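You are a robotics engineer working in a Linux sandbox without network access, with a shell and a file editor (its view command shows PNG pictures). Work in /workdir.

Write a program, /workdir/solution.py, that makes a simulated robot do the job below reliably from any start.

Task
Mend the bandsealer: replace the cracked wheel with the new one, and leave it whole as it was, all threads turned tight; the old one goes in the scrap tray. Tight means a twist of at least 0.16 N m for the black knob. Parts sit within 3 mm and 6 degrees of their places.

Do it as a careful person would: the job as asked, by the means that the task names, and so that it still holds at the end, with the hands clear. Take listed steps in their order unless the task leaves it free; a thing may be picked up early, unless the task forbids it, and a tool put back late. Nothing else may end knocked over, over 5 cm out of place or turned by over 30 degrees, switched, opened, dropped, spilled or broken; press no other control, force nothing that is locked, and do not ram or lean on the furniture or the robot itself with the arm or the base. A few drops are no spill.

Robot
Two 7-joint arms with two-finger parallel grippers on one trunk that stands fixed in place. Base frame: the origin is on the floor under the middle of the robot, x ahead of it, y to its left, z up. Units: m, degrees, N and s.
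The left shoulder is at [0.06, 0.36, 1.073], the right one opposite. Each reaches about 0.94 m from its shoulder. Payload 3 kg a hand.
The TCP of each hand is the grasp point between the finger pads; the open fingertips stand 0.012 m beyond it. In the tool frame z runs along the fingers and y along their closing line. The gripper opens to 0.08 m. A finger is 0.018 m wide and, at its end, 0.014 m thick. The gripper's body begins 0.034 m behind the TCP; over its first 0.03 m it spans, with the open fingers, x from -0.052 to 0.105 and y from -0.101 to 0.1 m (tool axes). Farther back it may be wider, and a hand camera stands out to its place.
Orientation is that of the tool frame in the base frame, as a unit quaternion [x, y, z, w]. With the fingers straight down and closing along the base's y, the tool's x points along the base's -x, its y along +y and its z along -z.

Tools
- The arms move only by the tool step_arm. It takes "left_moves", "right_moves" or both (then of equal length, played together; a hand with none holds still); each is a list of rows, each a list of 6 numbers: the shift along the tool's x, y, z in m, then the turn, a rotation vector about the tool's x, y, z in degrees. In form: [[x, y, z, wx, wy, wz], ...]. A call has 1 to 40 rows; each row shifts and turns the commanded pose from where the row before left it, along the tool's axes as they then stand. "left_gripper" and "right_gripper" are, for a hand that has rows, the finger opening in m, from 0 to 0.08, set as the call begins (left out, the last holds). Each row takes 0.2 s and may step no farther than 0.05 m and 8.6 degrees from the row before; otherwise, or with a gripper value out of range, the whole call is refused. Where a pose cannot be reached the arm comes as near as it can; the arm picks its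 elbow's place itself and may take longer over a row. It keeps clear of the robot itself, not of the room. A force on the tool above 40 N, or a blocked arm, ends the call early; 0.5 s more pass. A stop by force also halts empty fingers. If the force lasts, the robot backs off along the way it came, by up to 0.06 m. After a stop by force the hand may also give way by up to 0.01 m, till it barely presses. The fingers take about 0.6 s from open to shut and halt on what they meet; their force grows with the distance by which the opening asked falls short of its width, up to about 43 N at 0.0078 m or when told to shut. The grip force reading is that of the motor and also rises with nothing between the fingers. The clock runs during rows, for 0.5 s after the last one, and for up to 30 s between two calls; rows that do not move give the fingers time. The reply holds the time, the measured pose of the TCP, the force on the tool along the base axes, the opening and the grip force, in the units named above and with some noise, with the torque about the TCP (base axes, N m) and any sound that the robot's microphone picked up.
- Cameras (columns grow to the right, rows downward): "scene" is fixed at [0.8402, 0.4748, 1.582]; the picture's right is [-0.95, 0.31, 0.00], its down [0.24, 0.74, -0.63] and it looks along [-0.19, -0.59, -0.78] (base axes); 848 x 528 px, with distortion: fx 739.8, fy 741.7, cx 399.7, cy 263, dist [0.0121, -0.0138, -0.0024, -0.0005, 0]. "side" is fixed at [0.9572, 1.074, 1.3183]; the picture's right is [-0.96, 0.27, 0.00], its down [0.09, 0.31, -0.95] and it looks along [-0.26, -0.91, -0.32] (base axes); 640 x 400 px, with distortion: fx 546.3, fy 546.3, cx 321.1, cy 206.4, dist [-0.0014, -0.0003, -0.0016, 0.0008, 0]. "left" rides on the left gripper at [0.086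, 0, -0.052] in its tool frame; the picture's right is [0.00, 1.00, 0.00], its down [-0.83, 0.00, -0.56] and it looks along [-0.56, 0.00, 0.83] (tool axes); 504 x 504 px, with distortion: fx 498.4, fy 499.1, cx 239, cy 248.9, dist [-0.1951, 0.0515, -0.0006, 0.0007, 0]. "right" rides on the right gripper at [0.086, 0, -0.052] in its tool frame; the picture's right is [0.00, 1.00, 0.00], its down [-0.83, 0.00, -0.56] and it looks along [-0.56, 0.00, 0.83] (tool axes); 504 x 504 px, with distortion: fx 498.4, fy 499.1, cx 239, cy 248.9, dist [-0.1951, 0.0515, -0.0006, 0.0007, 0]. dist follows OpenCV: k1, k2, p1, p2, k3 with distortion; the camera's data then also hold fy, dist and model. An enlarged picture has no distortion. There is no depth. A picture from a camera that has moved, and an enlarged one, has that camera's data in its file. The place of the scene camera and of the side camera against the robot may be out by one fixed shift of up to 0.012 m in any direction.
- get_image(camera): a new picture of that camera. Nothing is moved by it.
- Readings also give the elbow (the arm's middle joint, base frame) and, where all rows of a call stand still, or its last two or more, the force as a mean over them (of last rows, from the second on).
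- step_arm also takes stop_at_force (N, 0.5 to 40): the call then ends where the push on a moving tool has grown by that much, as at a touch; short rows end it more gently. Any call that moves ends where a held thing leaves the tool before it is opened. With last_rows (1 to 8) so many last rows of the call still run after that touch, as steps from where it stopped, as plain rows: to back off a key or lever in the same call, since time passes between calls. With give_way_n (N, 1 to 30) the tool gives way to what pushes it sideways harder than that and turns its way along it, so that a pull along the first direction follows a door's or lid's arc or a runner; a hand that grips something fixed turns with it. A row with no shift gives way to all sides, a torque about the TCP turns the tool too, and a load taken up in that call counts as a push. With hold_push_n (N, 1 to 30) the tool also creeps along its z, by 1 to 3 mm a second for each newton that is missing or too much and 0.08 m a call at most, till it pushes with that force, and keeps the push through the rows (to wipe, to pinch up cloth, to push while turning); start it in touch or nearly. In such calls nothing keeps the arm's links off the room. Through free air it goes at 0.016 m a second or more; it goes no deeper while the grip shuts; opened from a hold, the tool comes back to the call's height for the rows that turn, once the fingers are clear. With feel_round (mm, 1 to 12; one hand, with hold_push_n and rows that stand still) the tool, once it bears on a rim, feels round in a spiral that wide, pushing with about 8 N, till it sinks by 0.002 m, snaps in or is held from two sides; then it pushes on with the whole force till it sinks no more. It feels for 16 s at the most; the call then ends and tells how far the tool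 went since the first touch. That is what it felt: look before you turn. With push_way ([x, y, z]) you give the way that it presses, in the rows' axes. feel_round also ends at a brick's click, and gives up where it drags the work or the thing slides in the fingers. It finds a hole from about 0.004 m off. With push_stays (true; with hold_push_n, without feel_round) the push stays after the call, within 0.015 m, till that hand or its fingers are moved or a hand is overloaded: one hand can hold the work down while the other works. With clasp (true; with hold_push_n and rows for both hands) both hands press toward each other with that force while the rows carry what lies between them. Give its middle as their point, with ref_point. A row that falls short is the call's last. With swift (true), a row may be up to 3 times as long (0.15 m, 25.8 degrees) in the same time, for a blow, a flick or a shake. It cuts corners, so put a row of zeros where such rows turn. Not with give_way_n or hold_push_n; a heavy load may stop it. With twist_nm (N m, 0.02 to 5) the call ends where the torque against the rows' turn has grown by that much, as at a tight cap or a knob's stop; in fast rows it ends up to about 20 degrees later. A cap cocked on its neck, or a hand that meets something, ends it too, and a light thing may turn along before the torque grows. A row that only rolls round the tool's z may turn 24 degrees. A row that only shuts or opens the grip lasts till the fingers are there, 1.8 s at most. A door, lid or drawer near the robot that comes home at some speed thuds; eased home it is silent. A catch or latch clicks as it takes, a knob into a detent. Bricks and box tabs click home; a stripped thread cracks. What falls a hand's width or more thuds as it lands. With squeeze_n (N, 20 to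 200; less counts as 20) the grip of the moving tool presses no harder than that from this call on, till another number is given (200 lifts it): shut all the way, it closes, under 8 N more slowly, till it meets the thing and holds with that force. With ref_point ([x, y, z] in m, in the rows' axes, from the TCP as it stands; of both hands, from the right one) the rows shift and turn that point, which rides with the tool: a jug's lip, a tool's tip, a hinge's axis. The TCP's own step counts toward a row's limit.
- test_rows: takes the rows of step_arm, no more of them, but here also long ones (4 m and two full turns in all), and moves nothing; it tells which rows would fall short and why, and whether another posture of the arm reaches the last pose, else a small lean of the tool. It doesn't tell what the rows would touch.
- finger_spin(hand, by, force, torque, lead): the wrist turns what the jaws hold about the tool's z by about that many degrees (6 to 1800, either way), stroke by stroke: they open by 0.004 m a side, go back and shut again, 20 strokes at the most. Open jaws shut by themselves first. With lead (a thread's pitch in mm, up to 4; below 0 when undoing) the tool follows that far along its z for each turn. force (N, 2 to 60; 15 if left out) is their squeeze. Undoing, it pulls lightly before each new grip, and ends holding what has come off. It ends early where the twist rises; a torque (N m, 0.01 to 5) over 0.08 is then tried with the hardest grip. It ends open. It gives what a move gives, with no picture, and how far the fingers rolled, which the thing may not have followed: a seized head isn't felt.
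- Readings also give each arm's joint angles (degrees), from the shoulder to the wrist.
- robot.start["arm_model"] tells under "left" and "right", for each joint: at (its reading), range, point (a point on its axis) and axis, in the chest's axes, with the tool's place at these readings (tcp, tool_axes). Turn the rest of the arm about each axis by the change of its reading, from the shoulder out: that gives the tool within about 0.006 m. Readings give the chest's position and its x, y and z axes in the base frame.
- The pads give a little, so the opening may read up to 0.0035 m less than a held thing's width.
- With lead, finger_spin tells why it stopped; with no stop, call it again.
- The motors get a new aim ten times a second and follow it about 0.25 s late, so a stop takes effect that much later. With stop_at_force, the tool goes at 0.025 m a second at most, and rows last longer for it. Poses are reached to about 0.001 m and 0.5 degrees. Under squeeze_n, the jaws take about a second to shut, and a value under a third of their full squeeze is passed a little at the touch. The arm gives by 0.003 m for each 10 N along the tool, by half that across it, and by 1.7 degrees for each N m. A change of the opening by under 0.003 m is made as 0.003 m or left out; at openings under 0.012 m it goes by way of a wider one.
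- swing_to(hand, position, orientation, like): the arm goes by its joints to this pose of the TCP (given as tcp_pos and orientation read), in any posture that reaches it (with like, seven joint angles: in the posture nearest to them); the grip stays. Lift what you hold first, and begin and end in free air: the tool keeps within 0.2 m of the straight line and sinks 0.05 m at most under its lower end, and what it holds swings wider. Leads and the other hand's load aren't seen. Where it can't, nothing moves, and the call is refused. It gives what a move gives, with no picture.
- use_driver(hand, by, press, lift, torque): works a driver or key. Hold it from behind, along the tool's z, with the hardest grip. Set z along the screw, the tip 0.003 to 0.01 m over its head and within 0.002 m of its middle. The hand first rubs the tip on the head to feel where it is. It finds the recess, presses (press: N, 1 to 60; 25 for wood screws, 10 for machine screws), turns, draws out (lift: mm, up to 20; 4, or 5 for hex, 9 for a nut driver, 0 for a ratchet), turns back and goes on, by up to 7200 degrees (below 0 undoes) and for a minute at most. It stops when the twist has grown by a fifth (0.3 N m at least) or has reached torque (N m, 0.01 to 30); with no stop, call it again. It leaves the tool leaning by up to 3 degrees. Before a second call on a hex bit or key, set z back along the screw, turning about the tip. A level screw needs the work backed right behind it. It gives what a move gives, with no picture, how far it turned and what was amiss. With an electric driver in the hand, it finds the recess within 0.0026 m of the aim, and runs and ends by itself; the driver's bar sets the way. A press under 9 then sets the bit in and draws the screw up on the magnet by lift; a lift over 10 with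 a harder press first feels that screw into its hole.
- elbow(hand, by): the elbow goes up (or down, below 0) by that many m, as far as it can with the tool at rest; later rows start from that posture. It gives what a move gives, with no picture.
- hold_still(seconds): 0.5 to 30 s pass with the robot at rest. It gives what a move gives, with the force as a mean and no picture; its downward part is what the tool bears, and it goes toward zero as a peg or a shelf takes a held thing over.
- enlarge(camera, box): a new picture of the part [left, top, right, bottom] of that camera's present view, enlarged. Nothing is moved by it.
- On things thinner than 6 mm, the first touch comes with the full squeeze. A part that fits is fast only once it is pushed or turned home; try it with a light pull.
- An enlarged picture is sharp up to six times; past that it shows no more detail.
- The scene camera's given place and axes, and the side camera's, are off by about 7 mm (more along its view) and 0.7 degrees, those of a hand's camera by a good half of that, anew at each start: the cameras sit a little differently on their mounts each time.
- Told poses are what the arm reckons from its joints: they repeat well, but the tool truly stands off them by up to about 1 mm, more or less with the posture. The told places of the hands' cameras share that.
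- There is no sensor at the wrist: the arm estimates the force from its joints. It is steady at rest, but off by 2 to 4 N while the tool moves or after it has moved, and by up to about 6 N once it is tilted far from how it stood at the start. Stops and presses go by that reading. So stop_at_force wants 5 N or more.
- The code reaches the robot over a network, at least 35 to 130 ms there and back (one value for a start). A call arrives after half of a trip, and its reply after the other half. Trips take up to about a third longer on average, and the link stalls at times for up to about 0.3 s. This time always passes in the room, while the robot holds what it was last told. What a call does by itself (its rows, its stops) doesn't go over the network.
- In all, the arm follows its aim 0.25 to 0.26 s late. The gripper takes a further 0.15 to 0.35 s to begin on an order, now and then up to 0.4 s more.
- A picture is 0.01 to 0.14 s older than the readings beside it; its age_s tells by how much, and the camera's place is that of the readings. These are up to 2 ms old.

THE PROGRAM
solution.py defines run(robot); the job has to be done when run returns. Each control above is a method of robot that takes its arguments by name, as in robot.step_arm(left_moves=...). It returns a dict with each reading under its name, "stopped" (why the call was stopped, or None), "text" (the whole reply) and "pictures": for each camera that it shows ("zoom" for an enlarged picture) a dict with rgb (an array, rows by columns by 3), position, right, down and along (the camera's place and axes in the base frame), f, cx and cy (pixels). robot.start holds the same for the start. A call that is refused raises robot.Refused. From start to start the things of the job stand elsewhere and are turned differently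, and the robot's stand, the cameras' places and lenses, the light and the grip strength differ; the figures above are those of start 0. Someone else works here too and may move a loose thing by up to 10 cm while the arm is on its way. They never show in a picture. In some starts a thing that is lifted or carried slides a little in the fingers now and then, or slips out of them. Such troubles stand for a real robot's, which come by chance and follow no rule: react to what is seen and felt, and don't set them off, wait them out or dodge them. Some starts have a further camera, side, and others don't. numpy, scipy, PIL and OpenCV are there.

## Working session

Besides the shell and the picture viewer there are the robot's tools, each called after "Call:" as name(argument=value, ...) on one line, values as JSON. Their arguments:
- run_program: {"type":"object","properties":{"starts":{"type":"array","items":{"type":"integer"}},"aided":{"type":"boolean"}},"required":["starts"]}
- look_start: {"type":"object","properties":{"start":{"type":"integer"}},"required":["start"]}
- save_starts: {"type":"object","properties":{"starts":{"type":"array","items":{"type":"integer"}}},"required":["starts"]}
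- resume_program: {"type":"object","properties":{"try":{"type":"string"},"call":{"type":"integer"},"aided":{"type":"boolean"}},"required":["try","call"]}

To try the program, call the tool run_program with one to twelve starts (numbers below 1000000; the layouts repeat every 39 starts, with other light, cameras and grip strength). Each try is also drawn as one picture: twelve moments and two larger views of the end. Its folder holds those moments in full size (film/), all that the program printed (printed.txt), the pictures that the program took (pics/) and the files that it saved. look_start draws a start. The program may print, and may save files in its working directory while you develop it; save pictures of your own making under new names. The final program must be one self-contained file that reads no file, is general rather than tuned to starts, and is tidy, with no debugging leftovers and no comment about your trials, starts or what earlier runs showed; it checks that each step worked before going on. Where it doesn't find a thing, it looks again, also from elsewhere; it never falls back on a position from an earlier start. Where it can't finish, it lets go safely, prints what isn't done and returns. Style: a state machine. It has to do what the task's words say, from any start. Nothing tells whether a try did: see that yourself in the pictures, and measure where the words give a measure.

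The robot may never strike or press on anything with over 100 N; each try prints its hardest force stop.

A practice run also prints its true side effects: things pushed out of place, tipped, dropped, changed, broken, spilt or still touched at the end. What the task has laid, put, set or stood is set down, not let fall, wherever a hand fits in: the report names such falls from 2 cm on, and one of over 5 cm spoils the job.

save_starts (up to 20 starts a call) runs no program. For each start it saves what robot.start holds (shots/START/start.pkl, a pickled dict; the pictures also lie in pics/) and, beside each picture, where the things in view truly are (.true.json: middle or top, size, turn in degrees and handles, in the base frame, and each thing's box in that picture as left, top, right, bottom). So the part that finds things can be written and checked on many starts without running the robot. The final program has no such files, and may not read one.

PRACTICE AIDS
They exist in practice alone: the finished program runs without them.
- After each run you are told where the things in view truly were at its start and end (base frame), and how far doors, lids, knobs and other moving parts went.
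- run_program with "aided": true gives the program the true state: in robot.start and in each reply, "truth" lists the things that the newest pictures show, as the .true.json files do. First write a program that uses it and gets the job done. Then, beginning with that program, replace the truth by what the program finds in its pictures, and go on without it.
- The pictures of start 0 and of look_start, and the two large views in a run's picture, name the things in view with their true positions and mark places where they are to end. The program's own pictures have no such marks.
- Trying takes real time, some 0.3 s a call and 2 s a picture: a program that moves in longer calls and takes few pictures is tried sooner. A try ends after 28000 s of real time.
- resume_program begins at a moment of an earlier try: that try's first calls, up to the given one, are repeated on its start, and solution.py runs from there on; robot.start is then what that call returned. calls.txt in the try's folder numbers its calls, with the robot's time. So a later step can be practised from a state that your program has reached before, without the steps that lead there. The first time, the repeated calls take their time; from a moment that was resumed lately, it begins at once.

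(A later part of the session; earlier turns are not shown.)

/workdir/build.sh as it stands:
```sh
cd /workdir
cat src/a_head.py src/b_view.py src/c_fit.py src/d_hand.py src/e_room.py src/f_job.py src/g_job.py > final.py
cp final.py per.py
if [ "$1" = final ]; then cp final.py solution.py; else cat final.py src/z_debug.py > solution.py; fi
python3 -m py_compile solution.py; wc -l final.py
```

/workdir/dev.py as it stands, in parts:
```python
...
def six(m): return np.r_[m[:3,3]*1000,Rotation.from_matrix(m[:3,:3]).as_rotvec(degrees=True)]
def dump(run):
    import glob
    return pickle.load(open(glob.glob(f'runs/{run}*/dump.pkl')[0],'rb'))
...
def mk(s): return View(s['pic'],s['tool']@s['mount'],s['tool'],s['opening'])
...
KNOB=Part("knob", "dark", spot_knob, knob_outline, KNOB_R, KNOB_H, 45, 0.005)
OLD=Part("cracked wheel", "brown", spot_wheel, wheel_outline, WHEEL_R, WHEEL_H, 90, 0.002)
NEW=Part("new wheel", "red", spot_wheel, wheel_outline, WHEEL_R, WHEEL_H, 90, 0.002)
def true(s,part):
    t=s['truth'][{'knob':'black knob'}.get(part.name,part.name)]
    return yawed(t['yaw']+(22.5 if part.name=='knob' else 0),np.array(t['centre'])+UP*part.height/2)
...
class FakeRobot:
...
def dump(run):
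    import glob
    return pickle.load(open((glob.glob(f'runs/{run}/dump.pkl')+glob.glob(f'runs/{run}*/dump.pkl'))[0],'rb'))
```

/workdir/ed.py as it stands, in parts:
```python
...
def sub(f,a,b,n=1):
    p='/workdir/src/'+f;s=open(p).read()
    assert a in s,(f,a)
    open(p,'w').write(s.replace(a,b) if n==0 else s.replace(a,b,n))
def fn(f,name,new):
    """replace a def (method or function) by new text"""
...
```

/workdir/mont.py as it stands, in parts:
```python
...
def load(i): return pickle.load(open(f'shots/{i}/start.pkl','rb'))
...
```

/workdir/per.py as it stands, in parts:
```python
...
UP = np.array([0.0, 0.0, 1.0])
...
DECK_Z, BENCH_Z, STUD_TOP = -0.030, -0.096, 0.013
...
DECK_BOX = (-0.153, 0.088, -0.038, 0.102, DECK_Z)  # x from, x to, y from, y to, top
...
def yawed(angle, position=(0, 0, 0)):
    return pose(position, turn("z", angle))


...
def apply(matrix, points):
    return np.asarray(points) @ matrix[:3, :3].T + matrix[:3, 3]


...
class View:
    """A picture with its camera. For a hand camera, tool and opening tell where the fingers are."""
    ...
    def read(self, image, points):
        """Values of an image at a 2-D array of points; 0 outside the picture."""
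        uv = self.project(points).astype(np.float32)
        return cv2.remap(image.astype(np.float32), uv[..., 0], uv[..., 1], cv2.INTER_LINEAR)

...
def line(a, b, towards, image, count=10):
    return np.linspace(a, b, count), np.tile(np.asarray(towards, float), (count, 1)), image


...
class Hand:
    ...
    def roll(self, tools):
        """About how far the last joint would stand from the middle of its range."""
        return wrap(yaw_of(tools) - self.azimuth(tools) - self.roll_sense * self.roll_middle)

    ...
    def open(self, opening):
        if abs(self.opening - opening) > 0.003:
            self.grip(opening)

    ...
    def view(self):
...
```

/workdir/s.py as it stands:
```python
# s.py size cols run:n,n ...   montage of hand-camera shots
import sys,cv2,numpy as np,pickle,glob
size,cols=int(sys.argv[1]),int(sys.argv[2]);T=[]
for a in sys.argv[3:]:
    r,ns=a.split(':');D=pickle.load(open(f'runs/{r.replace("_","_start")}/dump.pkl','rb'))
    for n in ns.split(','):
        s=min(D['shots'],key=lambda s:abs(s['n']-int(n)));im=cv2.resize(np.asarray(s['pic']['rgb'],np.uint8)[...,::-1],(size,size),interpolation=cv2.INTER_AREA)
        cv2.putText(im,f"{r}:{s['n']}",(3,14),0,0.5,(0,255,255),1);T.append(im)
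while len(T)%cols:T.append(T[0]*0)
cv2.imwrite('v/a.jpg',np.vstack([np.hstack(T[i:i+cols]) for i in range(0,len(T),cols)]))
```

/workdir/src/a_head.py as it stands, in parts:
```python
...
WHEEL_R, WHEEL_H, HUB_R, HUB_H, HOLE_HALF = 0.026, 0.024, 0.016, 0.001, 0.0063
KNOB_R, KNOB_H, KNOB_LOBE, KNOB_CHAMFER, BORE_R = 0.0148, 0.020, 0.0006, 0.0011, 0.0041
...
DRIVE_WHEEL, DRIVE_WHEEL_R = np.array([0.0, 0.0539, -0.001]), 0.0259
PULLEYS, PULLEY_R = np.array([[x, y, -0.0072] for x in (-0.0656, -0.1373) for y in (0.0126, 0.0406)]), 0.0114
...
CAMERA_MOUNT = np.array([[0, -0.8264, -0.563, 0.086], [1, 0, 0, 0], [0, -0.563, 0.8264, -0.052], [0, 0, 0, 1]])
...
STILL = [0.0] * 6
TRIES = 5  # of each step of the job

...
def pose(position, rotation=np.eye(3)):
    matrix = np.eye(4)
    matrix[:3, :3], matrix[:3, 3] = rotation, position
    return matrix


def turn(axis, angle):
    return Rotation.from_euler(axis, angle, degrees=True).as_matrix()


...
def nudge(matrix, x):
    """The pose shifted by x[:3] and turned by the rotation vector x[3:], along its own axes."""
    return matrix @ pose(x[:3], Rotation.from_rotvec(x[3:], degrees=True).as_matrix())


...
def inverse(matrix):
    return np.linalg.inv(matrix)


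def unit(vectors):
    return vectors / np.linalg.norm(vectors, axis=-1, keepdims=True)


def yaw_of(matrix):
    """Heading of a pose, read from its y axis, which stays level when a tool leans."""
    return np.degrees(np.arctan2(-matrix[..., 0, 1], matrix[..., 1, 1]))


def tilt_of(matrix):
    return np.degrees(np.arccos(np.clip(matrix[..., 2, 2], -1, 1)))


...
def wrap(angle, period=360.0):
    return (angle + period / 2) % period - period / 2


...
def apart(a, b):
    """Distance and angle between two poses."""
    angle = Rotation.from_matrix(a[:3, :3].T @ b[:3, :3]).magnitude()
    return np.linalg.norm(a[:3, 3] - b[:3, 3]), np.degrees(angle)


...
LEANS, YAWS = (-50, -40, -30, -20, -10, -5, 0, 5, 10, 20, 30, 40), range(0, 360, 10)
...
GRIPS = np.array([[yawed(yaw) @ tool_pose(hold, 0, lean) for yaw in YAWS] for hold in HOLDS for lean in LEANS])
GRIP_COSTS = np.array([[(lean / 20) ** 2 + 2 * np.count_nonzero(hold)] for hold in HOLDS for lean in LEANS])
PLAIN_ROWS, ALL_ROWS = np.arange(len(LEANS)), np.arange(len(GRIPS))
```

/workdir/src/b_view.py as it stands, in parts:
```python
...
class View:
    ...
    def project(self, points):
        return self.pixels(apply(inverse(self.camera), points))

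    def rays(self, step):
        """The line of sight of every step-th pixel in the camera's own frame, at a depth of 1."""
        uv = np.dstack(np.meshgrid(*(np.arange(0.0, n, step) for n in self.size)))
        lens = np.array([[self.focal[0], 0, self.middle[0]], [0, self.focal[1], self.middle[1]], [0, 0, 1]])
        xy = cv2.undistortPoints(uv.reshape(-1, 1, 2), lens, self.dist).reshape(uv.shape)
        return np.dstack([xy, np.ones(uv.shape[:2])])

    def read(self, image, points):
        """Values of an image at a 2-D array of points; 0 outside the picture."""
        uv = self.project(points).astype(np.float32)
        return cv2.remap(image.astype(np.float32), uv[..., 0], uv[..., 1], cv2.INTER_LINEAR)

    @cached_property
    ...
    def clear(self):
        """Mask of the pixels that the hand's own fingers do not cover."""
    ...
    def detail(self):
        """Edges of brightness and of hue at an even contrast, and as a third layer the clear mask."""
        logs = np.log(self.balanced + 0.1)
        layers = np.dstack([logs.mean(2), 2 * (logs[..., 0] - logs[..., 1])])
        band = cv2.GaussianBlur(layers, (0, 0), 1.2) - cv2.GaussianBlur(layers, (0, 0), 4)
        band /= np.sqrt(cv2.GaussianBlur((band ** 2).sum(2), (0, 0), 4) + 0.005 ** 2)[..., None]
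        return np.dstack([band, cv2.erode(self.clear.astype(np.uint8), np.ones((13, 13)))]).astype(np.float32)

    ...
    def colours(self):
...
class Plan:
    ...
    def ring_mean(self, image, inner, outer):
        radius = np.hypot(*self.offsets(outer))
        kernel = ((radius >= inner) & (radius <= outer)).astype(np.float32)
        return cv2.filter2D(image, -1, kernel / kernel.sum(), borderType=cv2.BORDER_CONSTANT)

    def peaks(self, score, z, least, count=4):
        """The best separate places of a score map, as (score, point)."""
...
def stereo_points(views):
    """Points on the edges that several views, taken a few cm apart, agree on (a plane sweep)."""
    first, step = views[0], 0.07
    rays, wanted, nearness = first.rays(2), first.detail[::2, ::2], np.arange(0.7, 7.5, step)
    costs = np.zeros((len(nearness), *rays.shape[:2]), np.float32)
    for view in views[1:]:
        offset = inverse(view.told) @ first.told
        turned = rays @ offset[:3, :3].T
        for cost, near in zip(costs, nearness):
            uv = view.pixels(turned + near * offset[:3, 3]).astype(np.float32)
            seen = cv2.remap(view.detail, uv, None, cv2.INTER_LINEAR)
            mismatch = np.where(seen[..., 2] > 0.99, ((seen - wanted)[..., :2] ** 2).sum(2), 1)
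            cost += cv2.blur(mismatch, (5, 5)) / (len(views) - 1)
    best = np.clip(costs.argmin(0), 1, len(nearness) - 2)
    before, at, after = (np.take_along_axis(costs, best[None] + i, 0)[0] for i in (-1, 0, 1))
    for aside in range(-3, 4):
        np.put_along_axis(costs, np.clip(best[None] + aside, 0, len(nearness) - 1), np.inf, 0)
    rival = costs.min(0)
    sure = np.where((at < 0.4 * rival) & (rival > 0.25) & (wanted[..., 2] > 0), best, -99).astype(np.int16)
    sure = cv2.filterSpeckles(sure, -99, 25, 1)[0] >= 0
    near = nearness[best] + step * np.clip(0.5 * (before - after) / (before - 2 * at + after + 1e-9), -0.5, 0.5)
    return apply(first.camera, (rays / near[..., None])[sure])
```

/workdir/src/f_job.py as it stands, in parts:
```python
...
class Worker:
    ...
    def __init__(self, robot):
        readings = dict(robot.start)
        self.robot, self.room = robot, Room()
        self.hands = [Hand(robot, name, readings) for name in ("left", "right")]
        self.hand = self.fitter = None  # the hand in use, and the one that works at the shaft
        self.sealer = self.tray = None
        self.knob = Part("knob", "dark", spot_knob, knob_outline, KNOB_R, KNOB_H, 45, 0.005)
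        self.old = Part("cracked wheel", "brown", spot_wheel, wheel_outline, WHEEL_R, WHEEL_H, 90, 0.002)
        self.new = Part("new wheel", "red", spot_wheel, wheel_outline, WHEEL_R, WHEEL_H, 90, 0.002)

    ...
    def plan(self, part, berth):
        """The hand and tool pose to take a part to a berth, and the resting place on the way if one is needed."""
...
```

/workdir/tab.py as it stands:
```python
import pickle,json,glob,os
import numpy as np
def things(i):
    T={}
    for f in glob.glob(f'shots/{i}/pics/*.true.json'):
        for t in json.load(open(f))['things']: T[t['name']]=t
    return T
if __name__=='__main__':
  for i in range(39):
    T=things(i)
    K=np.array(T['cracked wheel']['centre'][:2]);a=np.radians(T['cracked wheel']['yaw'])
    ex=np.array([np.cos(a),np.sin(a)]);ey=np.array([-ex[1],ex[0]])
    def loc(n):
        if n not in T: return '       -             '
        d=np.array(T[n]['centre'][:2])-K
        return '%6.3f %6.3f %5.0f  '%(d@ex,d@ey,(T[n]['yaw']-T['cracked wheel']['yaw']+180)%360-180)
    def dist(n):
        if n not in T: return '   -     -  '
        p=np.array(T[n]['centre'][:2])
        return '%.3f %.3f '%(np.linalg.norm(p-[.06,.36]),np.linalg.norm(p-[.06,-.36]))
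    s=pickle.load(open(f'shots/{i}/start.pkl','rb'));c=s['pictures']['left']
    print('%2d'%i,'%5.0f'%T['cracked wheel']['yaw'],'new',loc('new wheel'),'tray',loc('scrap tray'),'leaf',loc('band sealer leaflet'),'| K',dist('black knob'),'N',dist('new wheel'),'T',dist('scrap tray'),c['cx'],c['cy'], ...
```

View /workdir/v/a.jpg

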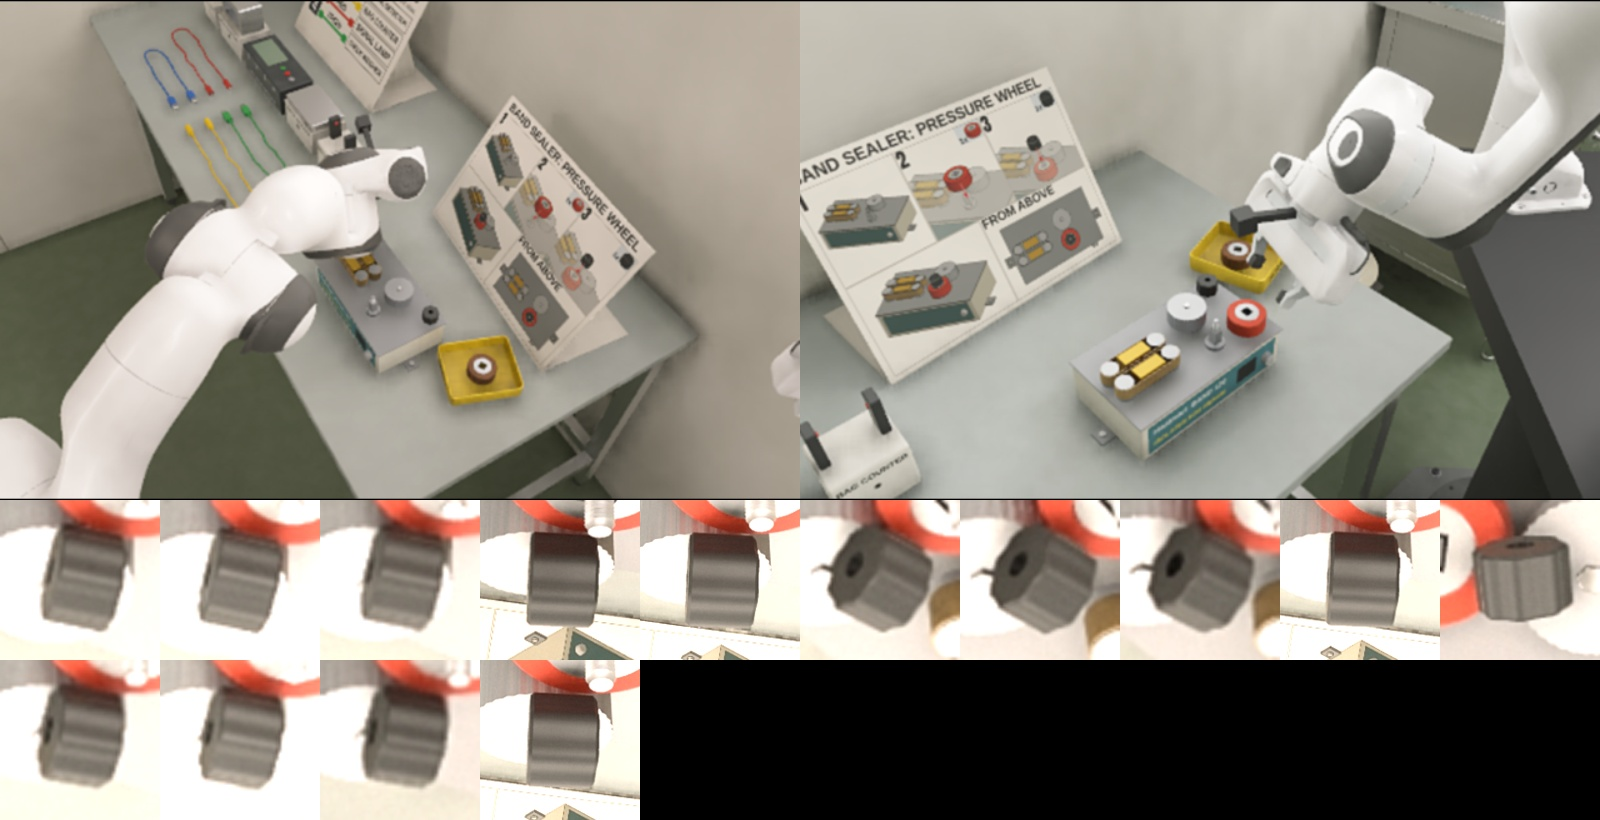

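```bash
cd /workdir && cat t13.py t14.py; python3 s.py 500 3 016_26:20,26,87 016_10:22,86,89; grep plan runs/016_start{10,7,23,34,27,38,14}/log.txt | grep new | sed 's/runs.016_//;s/log.txt//'
```

```text
from dev import *
from tab import things
import time,sys
for i in map(int,sys.argv[1:]) if sys.argv[1:] else range(39):
    T=things(i);J=Job(FakeRobot(i));top=lambda n,h:yawed(T[n]['yaw'],np.array(T[n]['centre'])+UP*h)
    J.sealer=J.old.pose=top('cracked wheel',.012);J.new.pose=top('new wheel',.012)
    J.tray=top('scrap tray',-.015) if 'scrap tray' in T else J.sealer@pose([.17,.12,BENCH_Z])
    J.knob.pose=J.sealer@pose(KNOB_REST+KNOB_H*UP);J.hand=J.fitter=J.handiest(J.sealer[:3,3])
    if 'band sealer leaflet' in T:
        L=top('band sealer leaflet',-.1325);x,s=np.meshgrid(np.arange(-.21,.21,.005),np.arange(0,1,.02))
        J.room.points=apply(L,np.stack([x,-.0965+.11*s,.265*s],-1).reshape(-1,3))
    t=time.time();o='%2d %s'%(i,J.fitter.name[0])
    for p,b in ((J.old,J.tray_berth()),(J.new,Berth([J.sealer],90,lean=25)),(J.knob,Berth([raised(J.sealer,.028)],lean=6))):
        if p is J.new: J.old.pose=J.tray_berth().places[0]
        if p is J.knob: J.new.pose=J.sealer
        for leg in range(3):
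          try:
            h,tool,rest=J.plan(p,b);g=J.room.clearance(h,tool[None],hand_skin(2*p.radius+TAKE_PLAY))[0]
            o+=' | %s %s y%4.0f l%3.0f gap%3.0f st%4.1f'%(p.name[:3],h.name[0],yaw_of(inverse(J.sealer)@tool),-np.degrees(np.arcsin(tool[2,0]))*-1,g*1000,h.strain(tool))
            if rest is None: break
            p.pose=rest.places[0];J.hand=h;o+=' ->rest %s'%apply(inverse(J.sealer),p.pose[:3,3]).round(2)
          except Setback as e: o+=' | !!! '+str(e);break
    print(o,'%.0fs'%(time.time()-t),flush=True)
from dev import *
ims=[]
for s in (10,26):
    J=job_from('014',s);ims.append(topzoom(J,J.new.pose[:3,3],.16,4));J.map_room(without=J.new)
    tools=backed(J.new.pose,.002)@GRIPS;h=J.hand
    st=h.strain(tools);g=J.room.clearance(h,tools.reshape(-1,4,4),hand_skin(.067)).reshape(st.shape)
    for r,c in sorted(zip(*np.where(np.isfinite(st))),key=lambda rc:-g[rc])[:5]:
        print(s,HOLDS[r//12],LEANS[r%12],'yaw',round(float(yaw_of(inverse(J.sealer)@tools[r,c]))),'gap',g[r,c],'strain %.1f'%st[r,c], J.room.cost(h,tools[r,c][None],hand_skin(.067)))
cv2.imwrite('v/a.jpg',np.hstack(ims))
start10/:   plan new wheel left yaw(sealer) -47 lean -40 off [-6.0, 1.0, -2.0] gap 18 strain 3.0 [0.056, -0.004, -0.006]
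start10/:   plan new wheel left yaw(sealer) -30 lean 5 off [0.0, 0.0, -2.0] gap 21 strain 0.1 None
start7/:   plan new wheel left yaw(sealer) -37 lean -30 off [0.0, 0.0, -2.0] gap 24 strain 2.4 [0.056, -0.004, -0.006]
start7/:   plan new wheel left yaw(sealer) 120 lean 0 off [0.0, 0.0, -2.0] gap 13 strain 0.0 None
start23/:   plan new wheel left yaw(sealer) -31 lean -20 off [0.0, -0.0, -2.0] gap 20 strain 2.4 None
start34/:   plan new wheel left yaw(sealer) 132 lean 10 off [0.0, 0.0, -2.0] gap 17 strain 0.2 [-0.257, 0.012, -0.072]
start34/:   plan new wheel left yaw(sealer) 78 lean 5 off [-0.0, -0.0, -2.0] gap 22 strain 0.0 [-0.22, -0.02, -0.072]
start34/:   plan new wheel left yaw(sealer) 81 lean 0 off [0.0, 0.0, -2.0] gap 25 strain 0.0 [-0.223, -0.021, -0.072]
start34/:   plan new wheel left yaw(sealer) 78 lean 0 off [0.0, -0.0, -2.0] gap 24 strain 0.0 [-0.222, -0.021, -0.072]
start34/:   plan new wheel right yaw(sealer) 30 lean 0 off [0.0, 0.0, -2.0] gap 20 strain 0.9 None
start27/:   plan new wheel right yaw(sealer) 173 lean 0 off [-6.0, -1.0, -2.0] gap 14 strain 2.3 [0.056, -0.004, -0.006]
start27/:   plan new wheel right yaw(sealer) -59 lean 0 off [0.0, 0.0, -2.0] gap 14 strain 0.0 None
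start38/:   plan new wheel right yaw(sealer) 166 lean 0 off [0.0, -0.0, -2.0] gap 13 strain 0.0 None
start38/:   plan new wheel right yaw(sealer) 168 lean 0 off [0.0, 0.0, -2.0] gap 36 strain 0.0 None
start14/:   plan new wheel left yaw(sealer) 91 lean 10 off [-0.0, 0.0, -2.0] gap 10 strain 0.0 None
```

View /workdir/v/a.jpg

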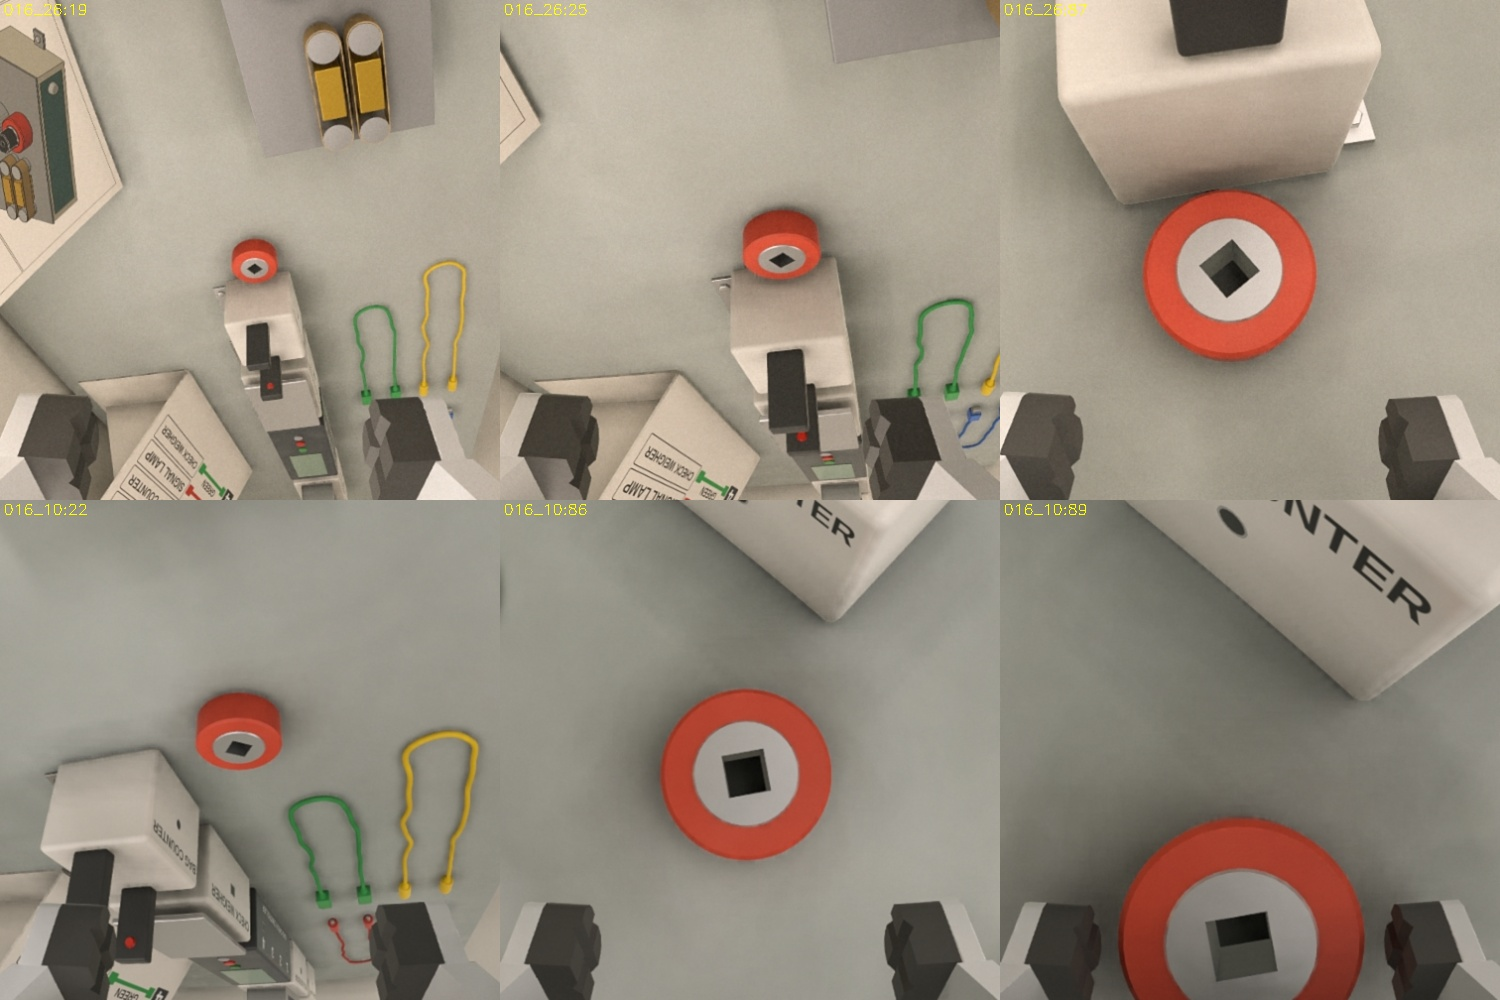

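```bash
cd /workdir && cat > t17.py <<'E'
from dev import *
from tab import things
ims=[]
for i in range(39):
    T=things(i);S=FakeRobot(i).start;t=T['cracked wheel'];F=yawed(t['yaw'],np.array(t['centre'])+UP*.012)
    v=View(S['pictures']['scene']);x,y=np.meshgrid(np.linspace(-.42,.33,188),np.linspace(.33,-.3,158))
    P=apply(F,np.dstack([x,y,0*x+BENCH_Z]));im=v.read(v.rgb,P).astype(np.uint8)[...,::-1].copy()
    px=lambda a,b:(int((a+.42)/.004),int((.33-b)/.004))
    cv2.rectangle(im,px(*DECK_BOX[0:3:2]),px(*DECK_BOX[1:4:2]),(0,255,0));cv2.line(im,px(-.42,-.14),px(.33,-.14),(255,0,255))
    cv2.putText(im,'%d %d'%(i,t['yaw']),(2,12),0,.4,(0,255,255));ims.append(im)
ims.append(ims[0]*0)
cv2.imwrite('v/a.jpg',np.vstack([np.hstack(ims[i:i+8]) for i in range(0,40,8)]))
E
python3 t17.py
```

```text
(no output)
```

View /workdir/v/a.jpg

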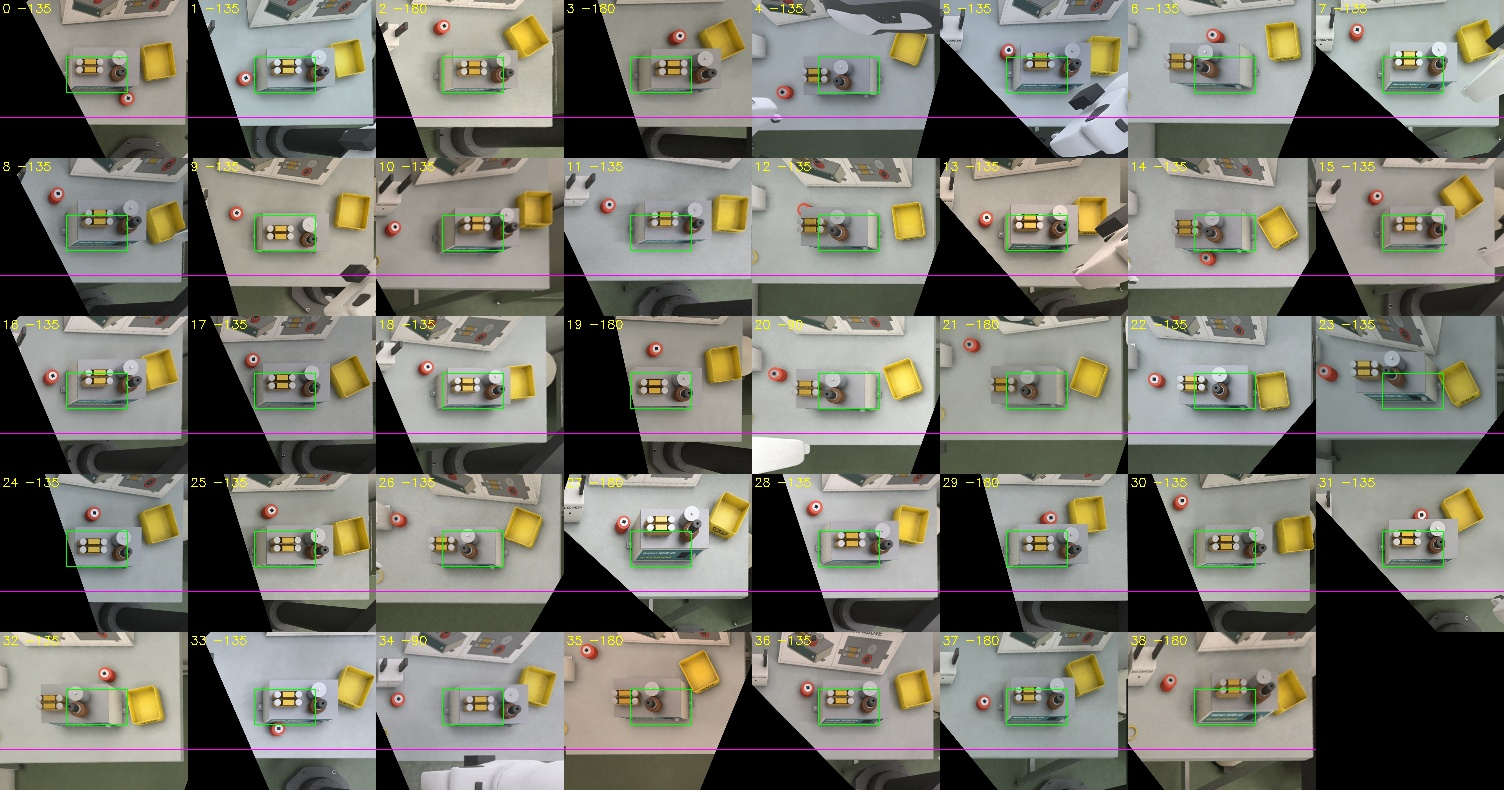

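```bash
cd /workdir && rm -rf src_v2 && cp -r src src_v2 && cat > src/c_fit.py <<'E'


# ----------------------------------------------------------------------------------- outline fits
# An outline is a list of edges (points, towards, image): the image rises across the edge in the
# direction "towards". All are given in the frame of the thing that they belong to.

def circle(radius, z, count=48):
    angles = np.linspace(0, 2 * np.pi, count, endpoint=False)
    return np.stack([radius * np.cos(angles), radius * np.sin(angles), np.full(count, float(z))], 1)


def line(a, b, towards, image, count=10):
    return np.linspace(a, b, count), np.tile(np.asarray(towards, float), (count, 1)), image


def rim(radius, z, image, sign=1, count=48):
    return circle(radius, z, count), sign * circle(1.0, 0, count), image


def arc(radius, z, image, eye, near, side, sign=1, count=48):
    """The half of a cylinder's upper (side 1) or lower (side -1) rim that is near the eye, or the other half."""
    points, outward = circle(radius, z, count), circle(1.0, 0, count)
    facing = ((eye - points) * outward).sum(1) * (1 if near else -1)
    order = np.roll(np.arange(count), -facing.argmin())
    order = order[facing[order] > 0]
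    return points[order], sign * (outward[order] * (abs(unit(eye)[2]) > 0.15) + 0.2 * side * UP), image


def drum(radius, top, foot, image, eye, sign=1, count=48):
    """The two arcs that bound a cylinder as the eye sees it."""
    return [arc(radius, top, image, eye, eye[2] < top, 1, sign, count),
            arc(radius, foot, image, eye, eye[2] > foot, -1, sign, count)]


def flanks(section, top, foot, image, eye):
    """The two lines that bound a prism's sides as the eye sees it."""
    sights = section - eye
    bearings = np.arctan2(np.cross(-eye, sights)[:, 2], sights[:, :2] @ -eye[:2])
    corners = section[[bearings.argmin(), bearings.argmax()]]
    count = int(10 * np.hypot(*unit(eye)[:2]) ** 2)
    return [line(corner + top * UP, corner + foot * UP, unit(corner), image, count) for corner in corners]


def tyre_outline(view, eye):
    top, foot = -0.0025, 0.0025 - WHEEL_H
    return drum(WHEEL_R, top, foot, view.colourless, eye) + flanks(circle(WHEEL_R, 0), top, foot, view.colourless, eye)


def wheel_outline(view, eye):
    edges = tyre_outline(view, eye)
    if unit(eye)[2] > 0.15:
        edges += drum(HUB_R, -0.0002, -HUB_H, view.colourless, eye, -1)
        for quarter in range(4):
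            out, along = turn("z", 90 * quarter)[:, :2].T
            edges.append(line(HOLE_HALF * (out - 0.75 * along), HOLE_HALF * (out + 0.75 * along), out, view.light))
    return edges


def knob_outline(view, eye):
    def lobed(points):
        angle = np.arctan2(points[:, 1], points[:, 0])
        return points * (1 - KNOB_LOBE / KNOB_R * np.outer(1 - np.cos(8 * angle), [1, 1, 0]))

    top, foot = -KNOB_CHAMFER, KNOB_CHAMFER - KNOB_H
    arcs = drum(KNOB_R, top, foot, view.shade, eye, 1, 96)
    edges = flanks(lobed(circle(KNOB_R, 0, 96)), top, foot, view.shade, eye)
    if unit(eye)[2] > 0.15:
        arcs.append(arc(KNOB_R, top, view.shade, eye, True, 0, -1, 96))
        edges.append(rim(BORE_R, 0, view.shade))
    return edges + [(lobed(points), towards, image) for points, towards, image in arcs]


def sealer_outline(view, eye):
    """The tyre of the wheel on the shaft, and the tops of the drive wheel and the pulleys."""
    discs = [(DRIVE_WHEEL, rim(DRIVE_WHEEL_R, 0, view.light, sign=-1))]
    discs += [(middle, rim(PULLEY_R, 0, view.colourless, sign=-1, count=24)) for middle in PULLEYS]
    return tyre_outline(view, eye) + [(points + middle, towards, image) for middle, (points, towards, image) in discs]


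def finger_outline(view, eye):
    """The edges of the dark finger pads, in the frame of the camera on its nominal mount."""
    half, top, tip, thick, edges = 0.0086, -0.00613, 0.00948, 0.0094, []
    for side in (-1, 1):
        near, far, outer = (side * (view.opening / 2 + y) for y in (0.0025, thick - 0.002, thick))
        edges += [line([half, outer, top + 0.002], [half, outer, tip - 0.003], [0, side, 0], view.light),
                  line([half, near, top], [half, far, top], [-1, 0, 0], view.light),
                  line([half - 0.0005, near, tip], [half - 0.0005, far, tip], [1, 0, 1], view.light)]
    return [(apply(inverse(CAMERA_MOUNT), points), towards @ CAMERA_MOUNT[:3, :3], image)
            for points, towards, image in edges]


def projected(view, frame, outline):
    """For each edge of an outline: its points, their pixels, the normals there, and its image."""
    local = inverse(view.camera) @ frame
    for points, towards, image in outline(view, inverse(local)[:3, 3]):
        if len(points) >= 3:
            uv = view.pixels(apply(local, points))
            tangent = np.gradient(uv, axis=0)
            normal = tangent[:, ::-1] * [1, -1] / (np.linalg.norm(tangent, axis=1, keepdims=True) + 1e-9)
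            normal *= np.sign(((view.pixels(apply(local, points + 1e-4 * towards)) - uv) * normal).sum(1))[:, None]
            yield points, uv, normal, image


def sweep(view, frame, outline, radius, span=7):
    """Slide an outline of about this radius over the picture, nearer and farther too.

    Gives the best contrast across its edges, and the pose where that is found.
    """
    local = apply(inverse(view.camera), frame[:3, 3])
    scale, middle = view.focal[0] / max(local[2], 0.05), view.pixels(local)
    step = max(0.001 * scale, 1.5)
    across, zooms = np.arange(-span, span + 1) * step, 1 + np.arange(-2, 3) * 0.7 * step / (radius * scale)
    trials = np.stack(np.meshgrid(across, across, zooms), -1).reshape(-1, 1, 3)
    total, count = 0, 0
    for _, uv, normal, image in projected(view, frame, outline):
        centres = middle + trials[..., :2] + (uv - middle) * trials[..., 2:]
        outer, inner = (view.sample(image, centres + side * 0.8 * step * normal, np.nan) for side in (1, -1))
        total, count = total + np.nansum(np.clip((outer - inner) / 0.15, -1, 1), 1), count + len(uv)
    *shift, zoom = trials[np.argmax(total), 0]
    sight = view.sights(np.add(middle, shift))
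    moved = unit(sight) * np.linalg.norm(local) / zoom - local
    return np.max(total) / count, pose(view.camera[:3, :3] @ moved) @ frame


def find_edges(view, frame, outline, reach, masked):
    """Search across each edge of an outline; gives model points, pixels found, edge normals and the count tried."""
    steps = np.arange(-reach, reach + 0.01, 0.25)
    found, tried, total = [], 0, 0
    for points, uv, normal, image in projected(view, frame, outline):
        across = uv[:, None] + steps[:, None] * normal[:, None]
        profile = map_coordinates(image, [across[..., 1], across[..., 0]], order=1, mode="nearest")
        slope = gaussian_filter1d(profile, 3 + reach / 4, axis=1, order=1, mode="nearest") / 0.25
        peak = (slope * (1 - 0.5 * (steps / reach) ** 2)).argmax(1)
        inner, row = np.clip(peak, 1, len(steps) - 2), np.arange(len(uv))
        before, at, after = slope[row, inner - 1], slope[row, inner], slope[row, inner + 1]
        offset = steps[inner] + np.clip((before - after) / np.minimum(before - 2 * at + after, -1e-9), -4, 4) / 8
        seen = (uv > 3).all(1) & (uv < view.size - 4).all(1)
        if masked:
            seen[seen] = view.clear[uv[seen, 1].astype(int), uv[seen, 0].astype(int)]
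        good = seen & (peak == inner) & (at > 0.008)
        tried, total = tried + seen.sum(), total + len(seen)
        found.append((points[good], (uv + offset[:, None] * normal)[good], normal[good]))
    return (*(np.concatenate(column) for column in zip(*found)), max(tried, 0.45 * total))


def fit_outline(view, guess, outline, slack, reaches=(0.0012, 0.0007, 0.0005), masked=True):
    """Refine a pose by its outline. slack: how far each of the six coordinates is free to stray.

    Gives the pose and the share of the visible outline that was found where the pose puts it.
    """
    x, slack, to_camera = np.zeros(6), np.asarray(slack, float), inverse(view.camera)
    scale = view.focal[0] / max(apart(view.camera, guess)[0], 0.11)
    for reach in np.clip(scale * np.array(reaches), 2.5, 16):
        points, pixels, normals, tried = find_edges(view, nudge(guess, x * slack), outline, reach, masked)
        if len(points) < 20:
            return guess, 0.0

        def misses(x):
            return ((view.pixels(apply(to_camera @ nudge(guess, x * slack), points)) - pixels) * normals).sum(1)

        def residuals(x):
            return np.append(np.arcsinh(misses(x) / (0.15 * reach)), x)

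        x = least_squares(residuals, x, loss="soft_l1", f_scale=1.0, max_nfev=15).x
    return nudge(guess, x * slack), float((abs(misses(x)) < 1.0).sum() / tried)


def measure_mount(view):
    """The hand camera's true place on the tool, from where it sees the fingers; None if unclear."""
    points, towards, _ = zip(*finger_outline(view, None))
    points, towards = np.concatenate(points), np.concatenate(towards)
    across, deep = np.arange(-0.010, 0.0101, 0.001), np.arange(-0.02, 0.0201, 0.001)
    shifts = np.stack(np.meshgrid(across, across, deep), -1).reshape(-1, 1, 3)
    shade = cv2.GaussianBlur(view.shade, (0, 0), 1.5)
    outer, inner = (view.sample(shade, view.pixels(points + shifts + step * towards), np.nan) for step in (0.001, -0.001))
    guess = view.camera @ pose(shifts[np.nansum(np.clip(outer - inner, -0.5, 0.5), 1).argmax(), 0])
    slack, reaches = [0.003] * 3 + [0.01, 0.01, 0.3], (0.002, 0.001, 0.0005, 0.0005)
    seen, share = fit_outline(view, guess, finger_outline, slack, reaches, masked=False)
    return CAMERA_MOUNT @ inverse(seen) @ view.camera if share > 0.8 else None


@dataclass(eq=False)
class Part:
    """A loose part, alike on both faces: what it looks like, how it is gripped, and where it was last seen."""
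    name: str
    colour: str
    face_outline: Callable  # its outline for an eye above its middle
    radius: float
    height: float
    symmetry: int  # it looks the same when turned by this angle
    depth: float  # the TCP grips it this far under its top
    pose: np.ndarray = None  # None while its place is not known
    last: np.ndarray = None  # where to look for it first

    @property
    def foot(self):
        """Points spread over its underside."""
        return np.vstack([circle(self.radius * share, -self.height, 24) for share in (0.2, 0.6, 1)])

    def middle(self, place):
        return apply(place, -self.height / 2 * UP)

    def swung(self, place, rotation):
        """The pose after a rotation, in the base frame, about its middle."""
        middle = self.middle(place)
        return pose(middle, rotation) @ pose(-middle) @ place

    def lose(self, near):
        self.pose, self.last = None, near[:3, 3]

    def outline(self, view, eye):
        if eye[2] > -self.height / 2:
            return self.face_outline(view, eye)
        flip = pose(-self.height * UP, turn("x", 180))
        return [(apply(flip, points), towards @ flip[:3, :3], image)
                for points, towards, image in self.face_outline(view, apply(flip, eye))]

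    def measure(self, view, guess, swings=()):
        """The part's pose near a guess, or near that swung by any of some rotations, and the share of its outline found."""
        tilted = [guess] + [self.swung(guess, rotation) for rotation in swings]
        starts = [place @ yawed(self.symmetry * quarter / 4) for place in tilted for quarter in range(4)]
        swept = sorted((sweep(view, start, self.outline, self.radius) for start in starts), key=lambda item: -item[0])
        tilt = 5.0 if len(swings) or tilt_of(guess) > LEVEL else 0.3
        slack = [0.003] * 3 + [tilt, tilt, self.symmetry / 6]
        starts = [guess] + [place for _, place in swept[:2 + len(swings) // 8]]
        found, share = max((fit_outline(view, start, self.outline, slack) for start in starts), key=lambda fit: fit[1])
        if found[2, 2] < 0:
            found = found @ pose(-self.height * UP, turn("x", 180))
        turned = yaw_of(inverse(guess) @ found)
        return found @ yawed(wrap(turned, self.symmetry) - turned), share

    def spot(self, view, plan, floors):
        """Candidates (score, pose) for the part on one of these floors: lone patches of its colour and size."""
        found = []
        for floor in floors:
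            patch = view.read(view.colours[self.colour], plan.at(floor + self.height / 2))
            score = plan.ring_mean(patch, 0, self.radius) - plan.ring_mean(patch, 1.4 * self.radius, 1.9 * self.radius)
            found += [(value, pose(point)) for value, point in plan.peaks(score, floor + self.height, 0.3)]
        return sorted(found, key=lambda item: -item[0])

    def detect(self, view, plan, floors):
        """Poses at which a picture shows the part, standing or toppled, on one of these floors; the best first."""
        fits = [self.measure(view, place) for _, place in self.spot(view, plan, floors)[:8]]
        fits.sort(key=lambda fit: -fit[1])
        if fits and fits[0][1] < 0.75:
            fits += [self.measure(view, place, TOPPLES) for place, _ in fits[:3]]
        return [found for found, share in sorted(fits, key=lambda fit: -fit[1]) if share > 0.45]
E
python3 - <<'E'
from ed import *
fn('b_view.py','rays','''
    def sights(self, uv):
        """The lines of sight of pixels in the camera's own frame, at a depth of 1."""
        lens = np.array([[self.focal[0], 0, self.middle[0]], [0, self.focal[1], self.middle[1]], [0, 0, 1]])
        xy = cv2.undistortPoints(uv.reshape(-1, 1, 2), lens, self.dist).reshape(uv.shape)
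        return np.concatenate([xy, np.ones_like(xy[..., :1])], -1)

    @staticmethod
    def sample(image, uv, outside=0.0):
        """Values of an image at a 2-D array of pixels."""
        image, uv = np.asarray(image, np.float32), uv.astype(np.float32)
        return cv2.remap(image, uv, None, cv2.INTER_LINEAR, borderValue=outside)
''')
fn('b_view.py','read','''
    def read(self, image, points):
        """Values of an image at a 2-D array of points; 0 outside the picture."""
        return self.sample(image, self.project(points))
''')
sub('b_view.py','''    rays, wanted, nearness = first.rays(2), first.detail[::2, ::2], np.arange(0.7, 7.5, step)
''','''    rays = first.sights(np.dstack(np.meshgrid(*(np.arange(0.0, n, 2) for n in first.size))))
    wanted, nearness = first.detail[::2, ::2], np.arange(0.7, 7.5, step)
''')
sub('b_view.py','''            uv = view.pixels(turned + near * offset[:3, 3]).astype(np.float32)
            seen = cv2.remap(view.detail, uv, None, cv2.INTER_LINEAR)
''','''            seen = view.sample(view.detail, view.pixels(turned + near * offset[:3, 3]))
''')
fn('b_view.py','spot_wheel','');fn('b_view.py','spot_knob','')
sub('a_head.py','''PLAIN_ROWS, ALL_ROWS = np.arange(len(LEANS)), np.arange(len(GRIPS))
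''','''PLAIN_ROWS, ALL_ROWS = np.arange(len(LEANS)), np.arange(len(GRIPS))

# The ways in which a dropped part may lie.
TOPPLES = [turn("z", yaw) @ turn("y", tilt) for tilt, step, end in ((20, 45, 360), (42, 30, 360), (66, 22.5, 360), (90, 15, 180))
           for yaw in np.arange(0, end, step)]
''')
sub('a_head.py','TRIES = 5','LEVEL = 5.0  # a part that is measured to tilt by less stands flat\nTRIES = 5')
sub('f_job.py','"dark", spot_knob, ','"dark", ');sub('f_job.py','spot_wheel, ','',0)
s=open('dev.py').read().replace('spot_knob, ','').replace('spot_wheel, ','');open('dev.py','w').write(s)
E
sh build.sh; cat > t18.py <<'E'
# measure from perturbed guesses on all recorded shots
from dev import *
import sys,glob,time
rng=np.random.default_rng(0);R=[]
for f in sorted(glob.glob('runs/%s_start*/dump.pkl'%sys.argv[1]))[int(sys.argv[2])::2]:
    D=pickle.load(open(f,'rb'))
    for s in D['shots']:
        v=None
        for p in (KNOB,OLD,NEW):
            t=s['truth'].get({'knob':'black knob'}.get(p.name,p.name))
            if not t or t['tilt']>1: continue
            T=true(s,p);v=v or mk(s);d=apart(v.camera,T)[0];u=v.project(T[:3,3])
            if d>.2 or not(100<u[0]<400 and 60<u[1]<540): continue
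            if p is not KNOB and np.linalg.norm(T[:2,3]-s['truth']['black knob']['centre'][:2])<.02: continue
            if np.linalg.norm(T[:2,3]-(s['tool']@pose([0,0,(s['tool'][2,3]-T[2,3])/-s['tool'][2,2]]))[:2,3])>.02: continue
            g=pose(rng.uniform(-.003,.003,3))@T@yawed(rng.uniform(0,90));t0=time.time()
            F,sh=p.measure(v,g);e=six(inverse(T)@F);e[5]=wrap(e[5],p.symmetry);e[:3]=(F[:3,3]-T[:3,3])*1000
            R.append((f[5:-9],s['n'],p.name,s['held'] is not None,d,sh,e,time.time()-t0))
pickle.dump(R,open('r%s.pkl'%sys.argv[2],'wb'))
E
cat > t18b.py <<'E'
from dev import *
R=sum((pickle.load(open(f'r{i}.pkl','rb')) for i in (0,1)),[])
for nm in ('knob','cracked wheel','new wheel'):
  for held in (0,1):
    for lo,hi in ((0,.115),(.115,.2)):
        Q=[r for r in R if r[2]==nm and r[3]==held and lo<r[4]<=hi]
        if not Q: continue
        e=np.array([r[6] for r in Q]);sh=np.array([r[5] for r in Q])
        print(nm,held,hi,len(Q),'share',np.percentile(sh,[0,5,50]),'mean',e.mean(0),'sd',e.std(0),'t %.2f'%np.mean([r[7] for r in Q]))
for r in R:
    if r[5]<.6 or np.hypot(*r[6][:2])>2 or abs(r[6][2]-1)>1.8 or abs(r[6][5])>3: print(*r[:4],'%.2f %.2f'%r[4:6],r[6])
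E
export OMP_NUM_THREADS=1; (python3 t18.py 016 0 & python3 t18.py 016 1; wait); python3 t18b.py
```

```text
1359 final.py
knob 0 0.115 72 share [0.43 0.59 0.85] mean [-0.01  0.11  0.96 -0.05  0.05 -0.63] sd [0.51 1.05 1.6  0.64 0.57 3.2 ] t 0.34
knob 0 0.2 65 share [0.57 0.78 0.89] mean [-0.2   0.46  1.34  0.35 -0.21 -0.06] sd [0.44 0.7  0.65 0.43 0.32 0.94] t 0.35
knob 1 0.115 42 share [0.57 0.66 0.95] mean [-0.38  0.58  1.32  0.45 -0.36  0.1 ] sd [0.79 1.44 0.84 0.76 0.54 0.44] t 0.31
cracked wheel 0 0.115 11 share [0.83 0.85 0.9 ] mean [ 0.16  0.03  0.68 -0.03  0.11  0.04] sd [0.37 0.31 0.34 0.35 0.24 0.4 ] t 0.36
cracked wheel 0 0.2 22 share [0.63 0.63 0.83] mean [ 0.26  0.07  0.33  0.07 -0.07 -0.02] sd [0.45 0.59 0.38 0.39 0.2  0.24] t 0.34
cracked wheel 1 0.115 22 share [0.7  0.71 0.85] mean [ 0.23  0.27  0.64 -0.12  0.14  0.1 ] sd [0.57 0.63 0.39 0.39 0.24 0.42] t 0.32
new wheel 0 0.115 12 share [0.73 0.78 0.95] mean [-0.11  0.13  0.71 -0.   -0.1   0.07] sd [0.53 0.4  0.35 0.25 0.5  0.4 ] t 0.36
new wheel 0 0.2 33 share [0.74 0.87 1.  ] mean [-0.03  0.04  0.41 -0.07  0.    0.09] sd [0.57 0.57 0.51 0.19 0.21 0.63] t 0.33
new wheel 1 0.115 13 share [0.63 0.74 0.95] mean [-0.08 -0.03  0.7  -0.15 -0.24  0.25] sd [0.42 0.52 0.56 0.33 0.53 1.12] t 0.37
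016_start10 163 knob True 0.11 0.85 [-4.47  3.03  3.58 -1.36  1.28  0.29]
016_start20 36 knob False 0.16 0.57 [ 1.15 -0.56 -1.5  -0.35  0.05 -7.16]
016_start38 57 knob False 0.18 0.89 [-0.62  2.25  0.89  1.08  0.    0.57]
016_start38 66 knob False 0.10 0.73 [ 0.29  0.62  0.99 -1.02 -0.19  3.03]
016_start38 142 knob False 0.10 0.43 [  0.16  -5.32 -11.9   -0.05   0.03 -12.66]
016_start38 160 knob False 0.18 0.89 [-0.59  2.28  0.66 -0.29 -0.97  0.26]
016_start38 166 knob False 0.10 0.48 [ -0.64   1.54   1.15   0.03   0.02 -20.11]
016_start38 176 knob False 0.10 0.46 [ -0.12   2.93   0.78   0.18   0.45 -11.95]
016_start38 180 knob True 0.10 0.57 [ 0.18 -1.11 -0.27  0.44 -0.03  0.63]
016_start38 182 knob True 0.10 0.66 [-1.18  6.19  3.92  2.32  0.3   0.22]
016_start38 184 knob True 0.10 0.66 [-1.2   6.26  3.93  2.06  1.06  0.53]
016_start14 36 knob False 0.17 0.77 [-0.1   0.43  3.11  1.08 -0.23  0.07]
016_start14 124 knob False 0.10 0.66 [ 2.12 -1.72  2.37 -1.13 -1.01  1.  ]
016_start27 112 new wheel True 0.10 0.95 [-0.6   0.26  1.5  -0.26 -0.99  3.69]
016_start7 43 knob False 0.10 0.51 [ 1.35 -3.63  3.08  0.68 -0.01 -6.44]
```

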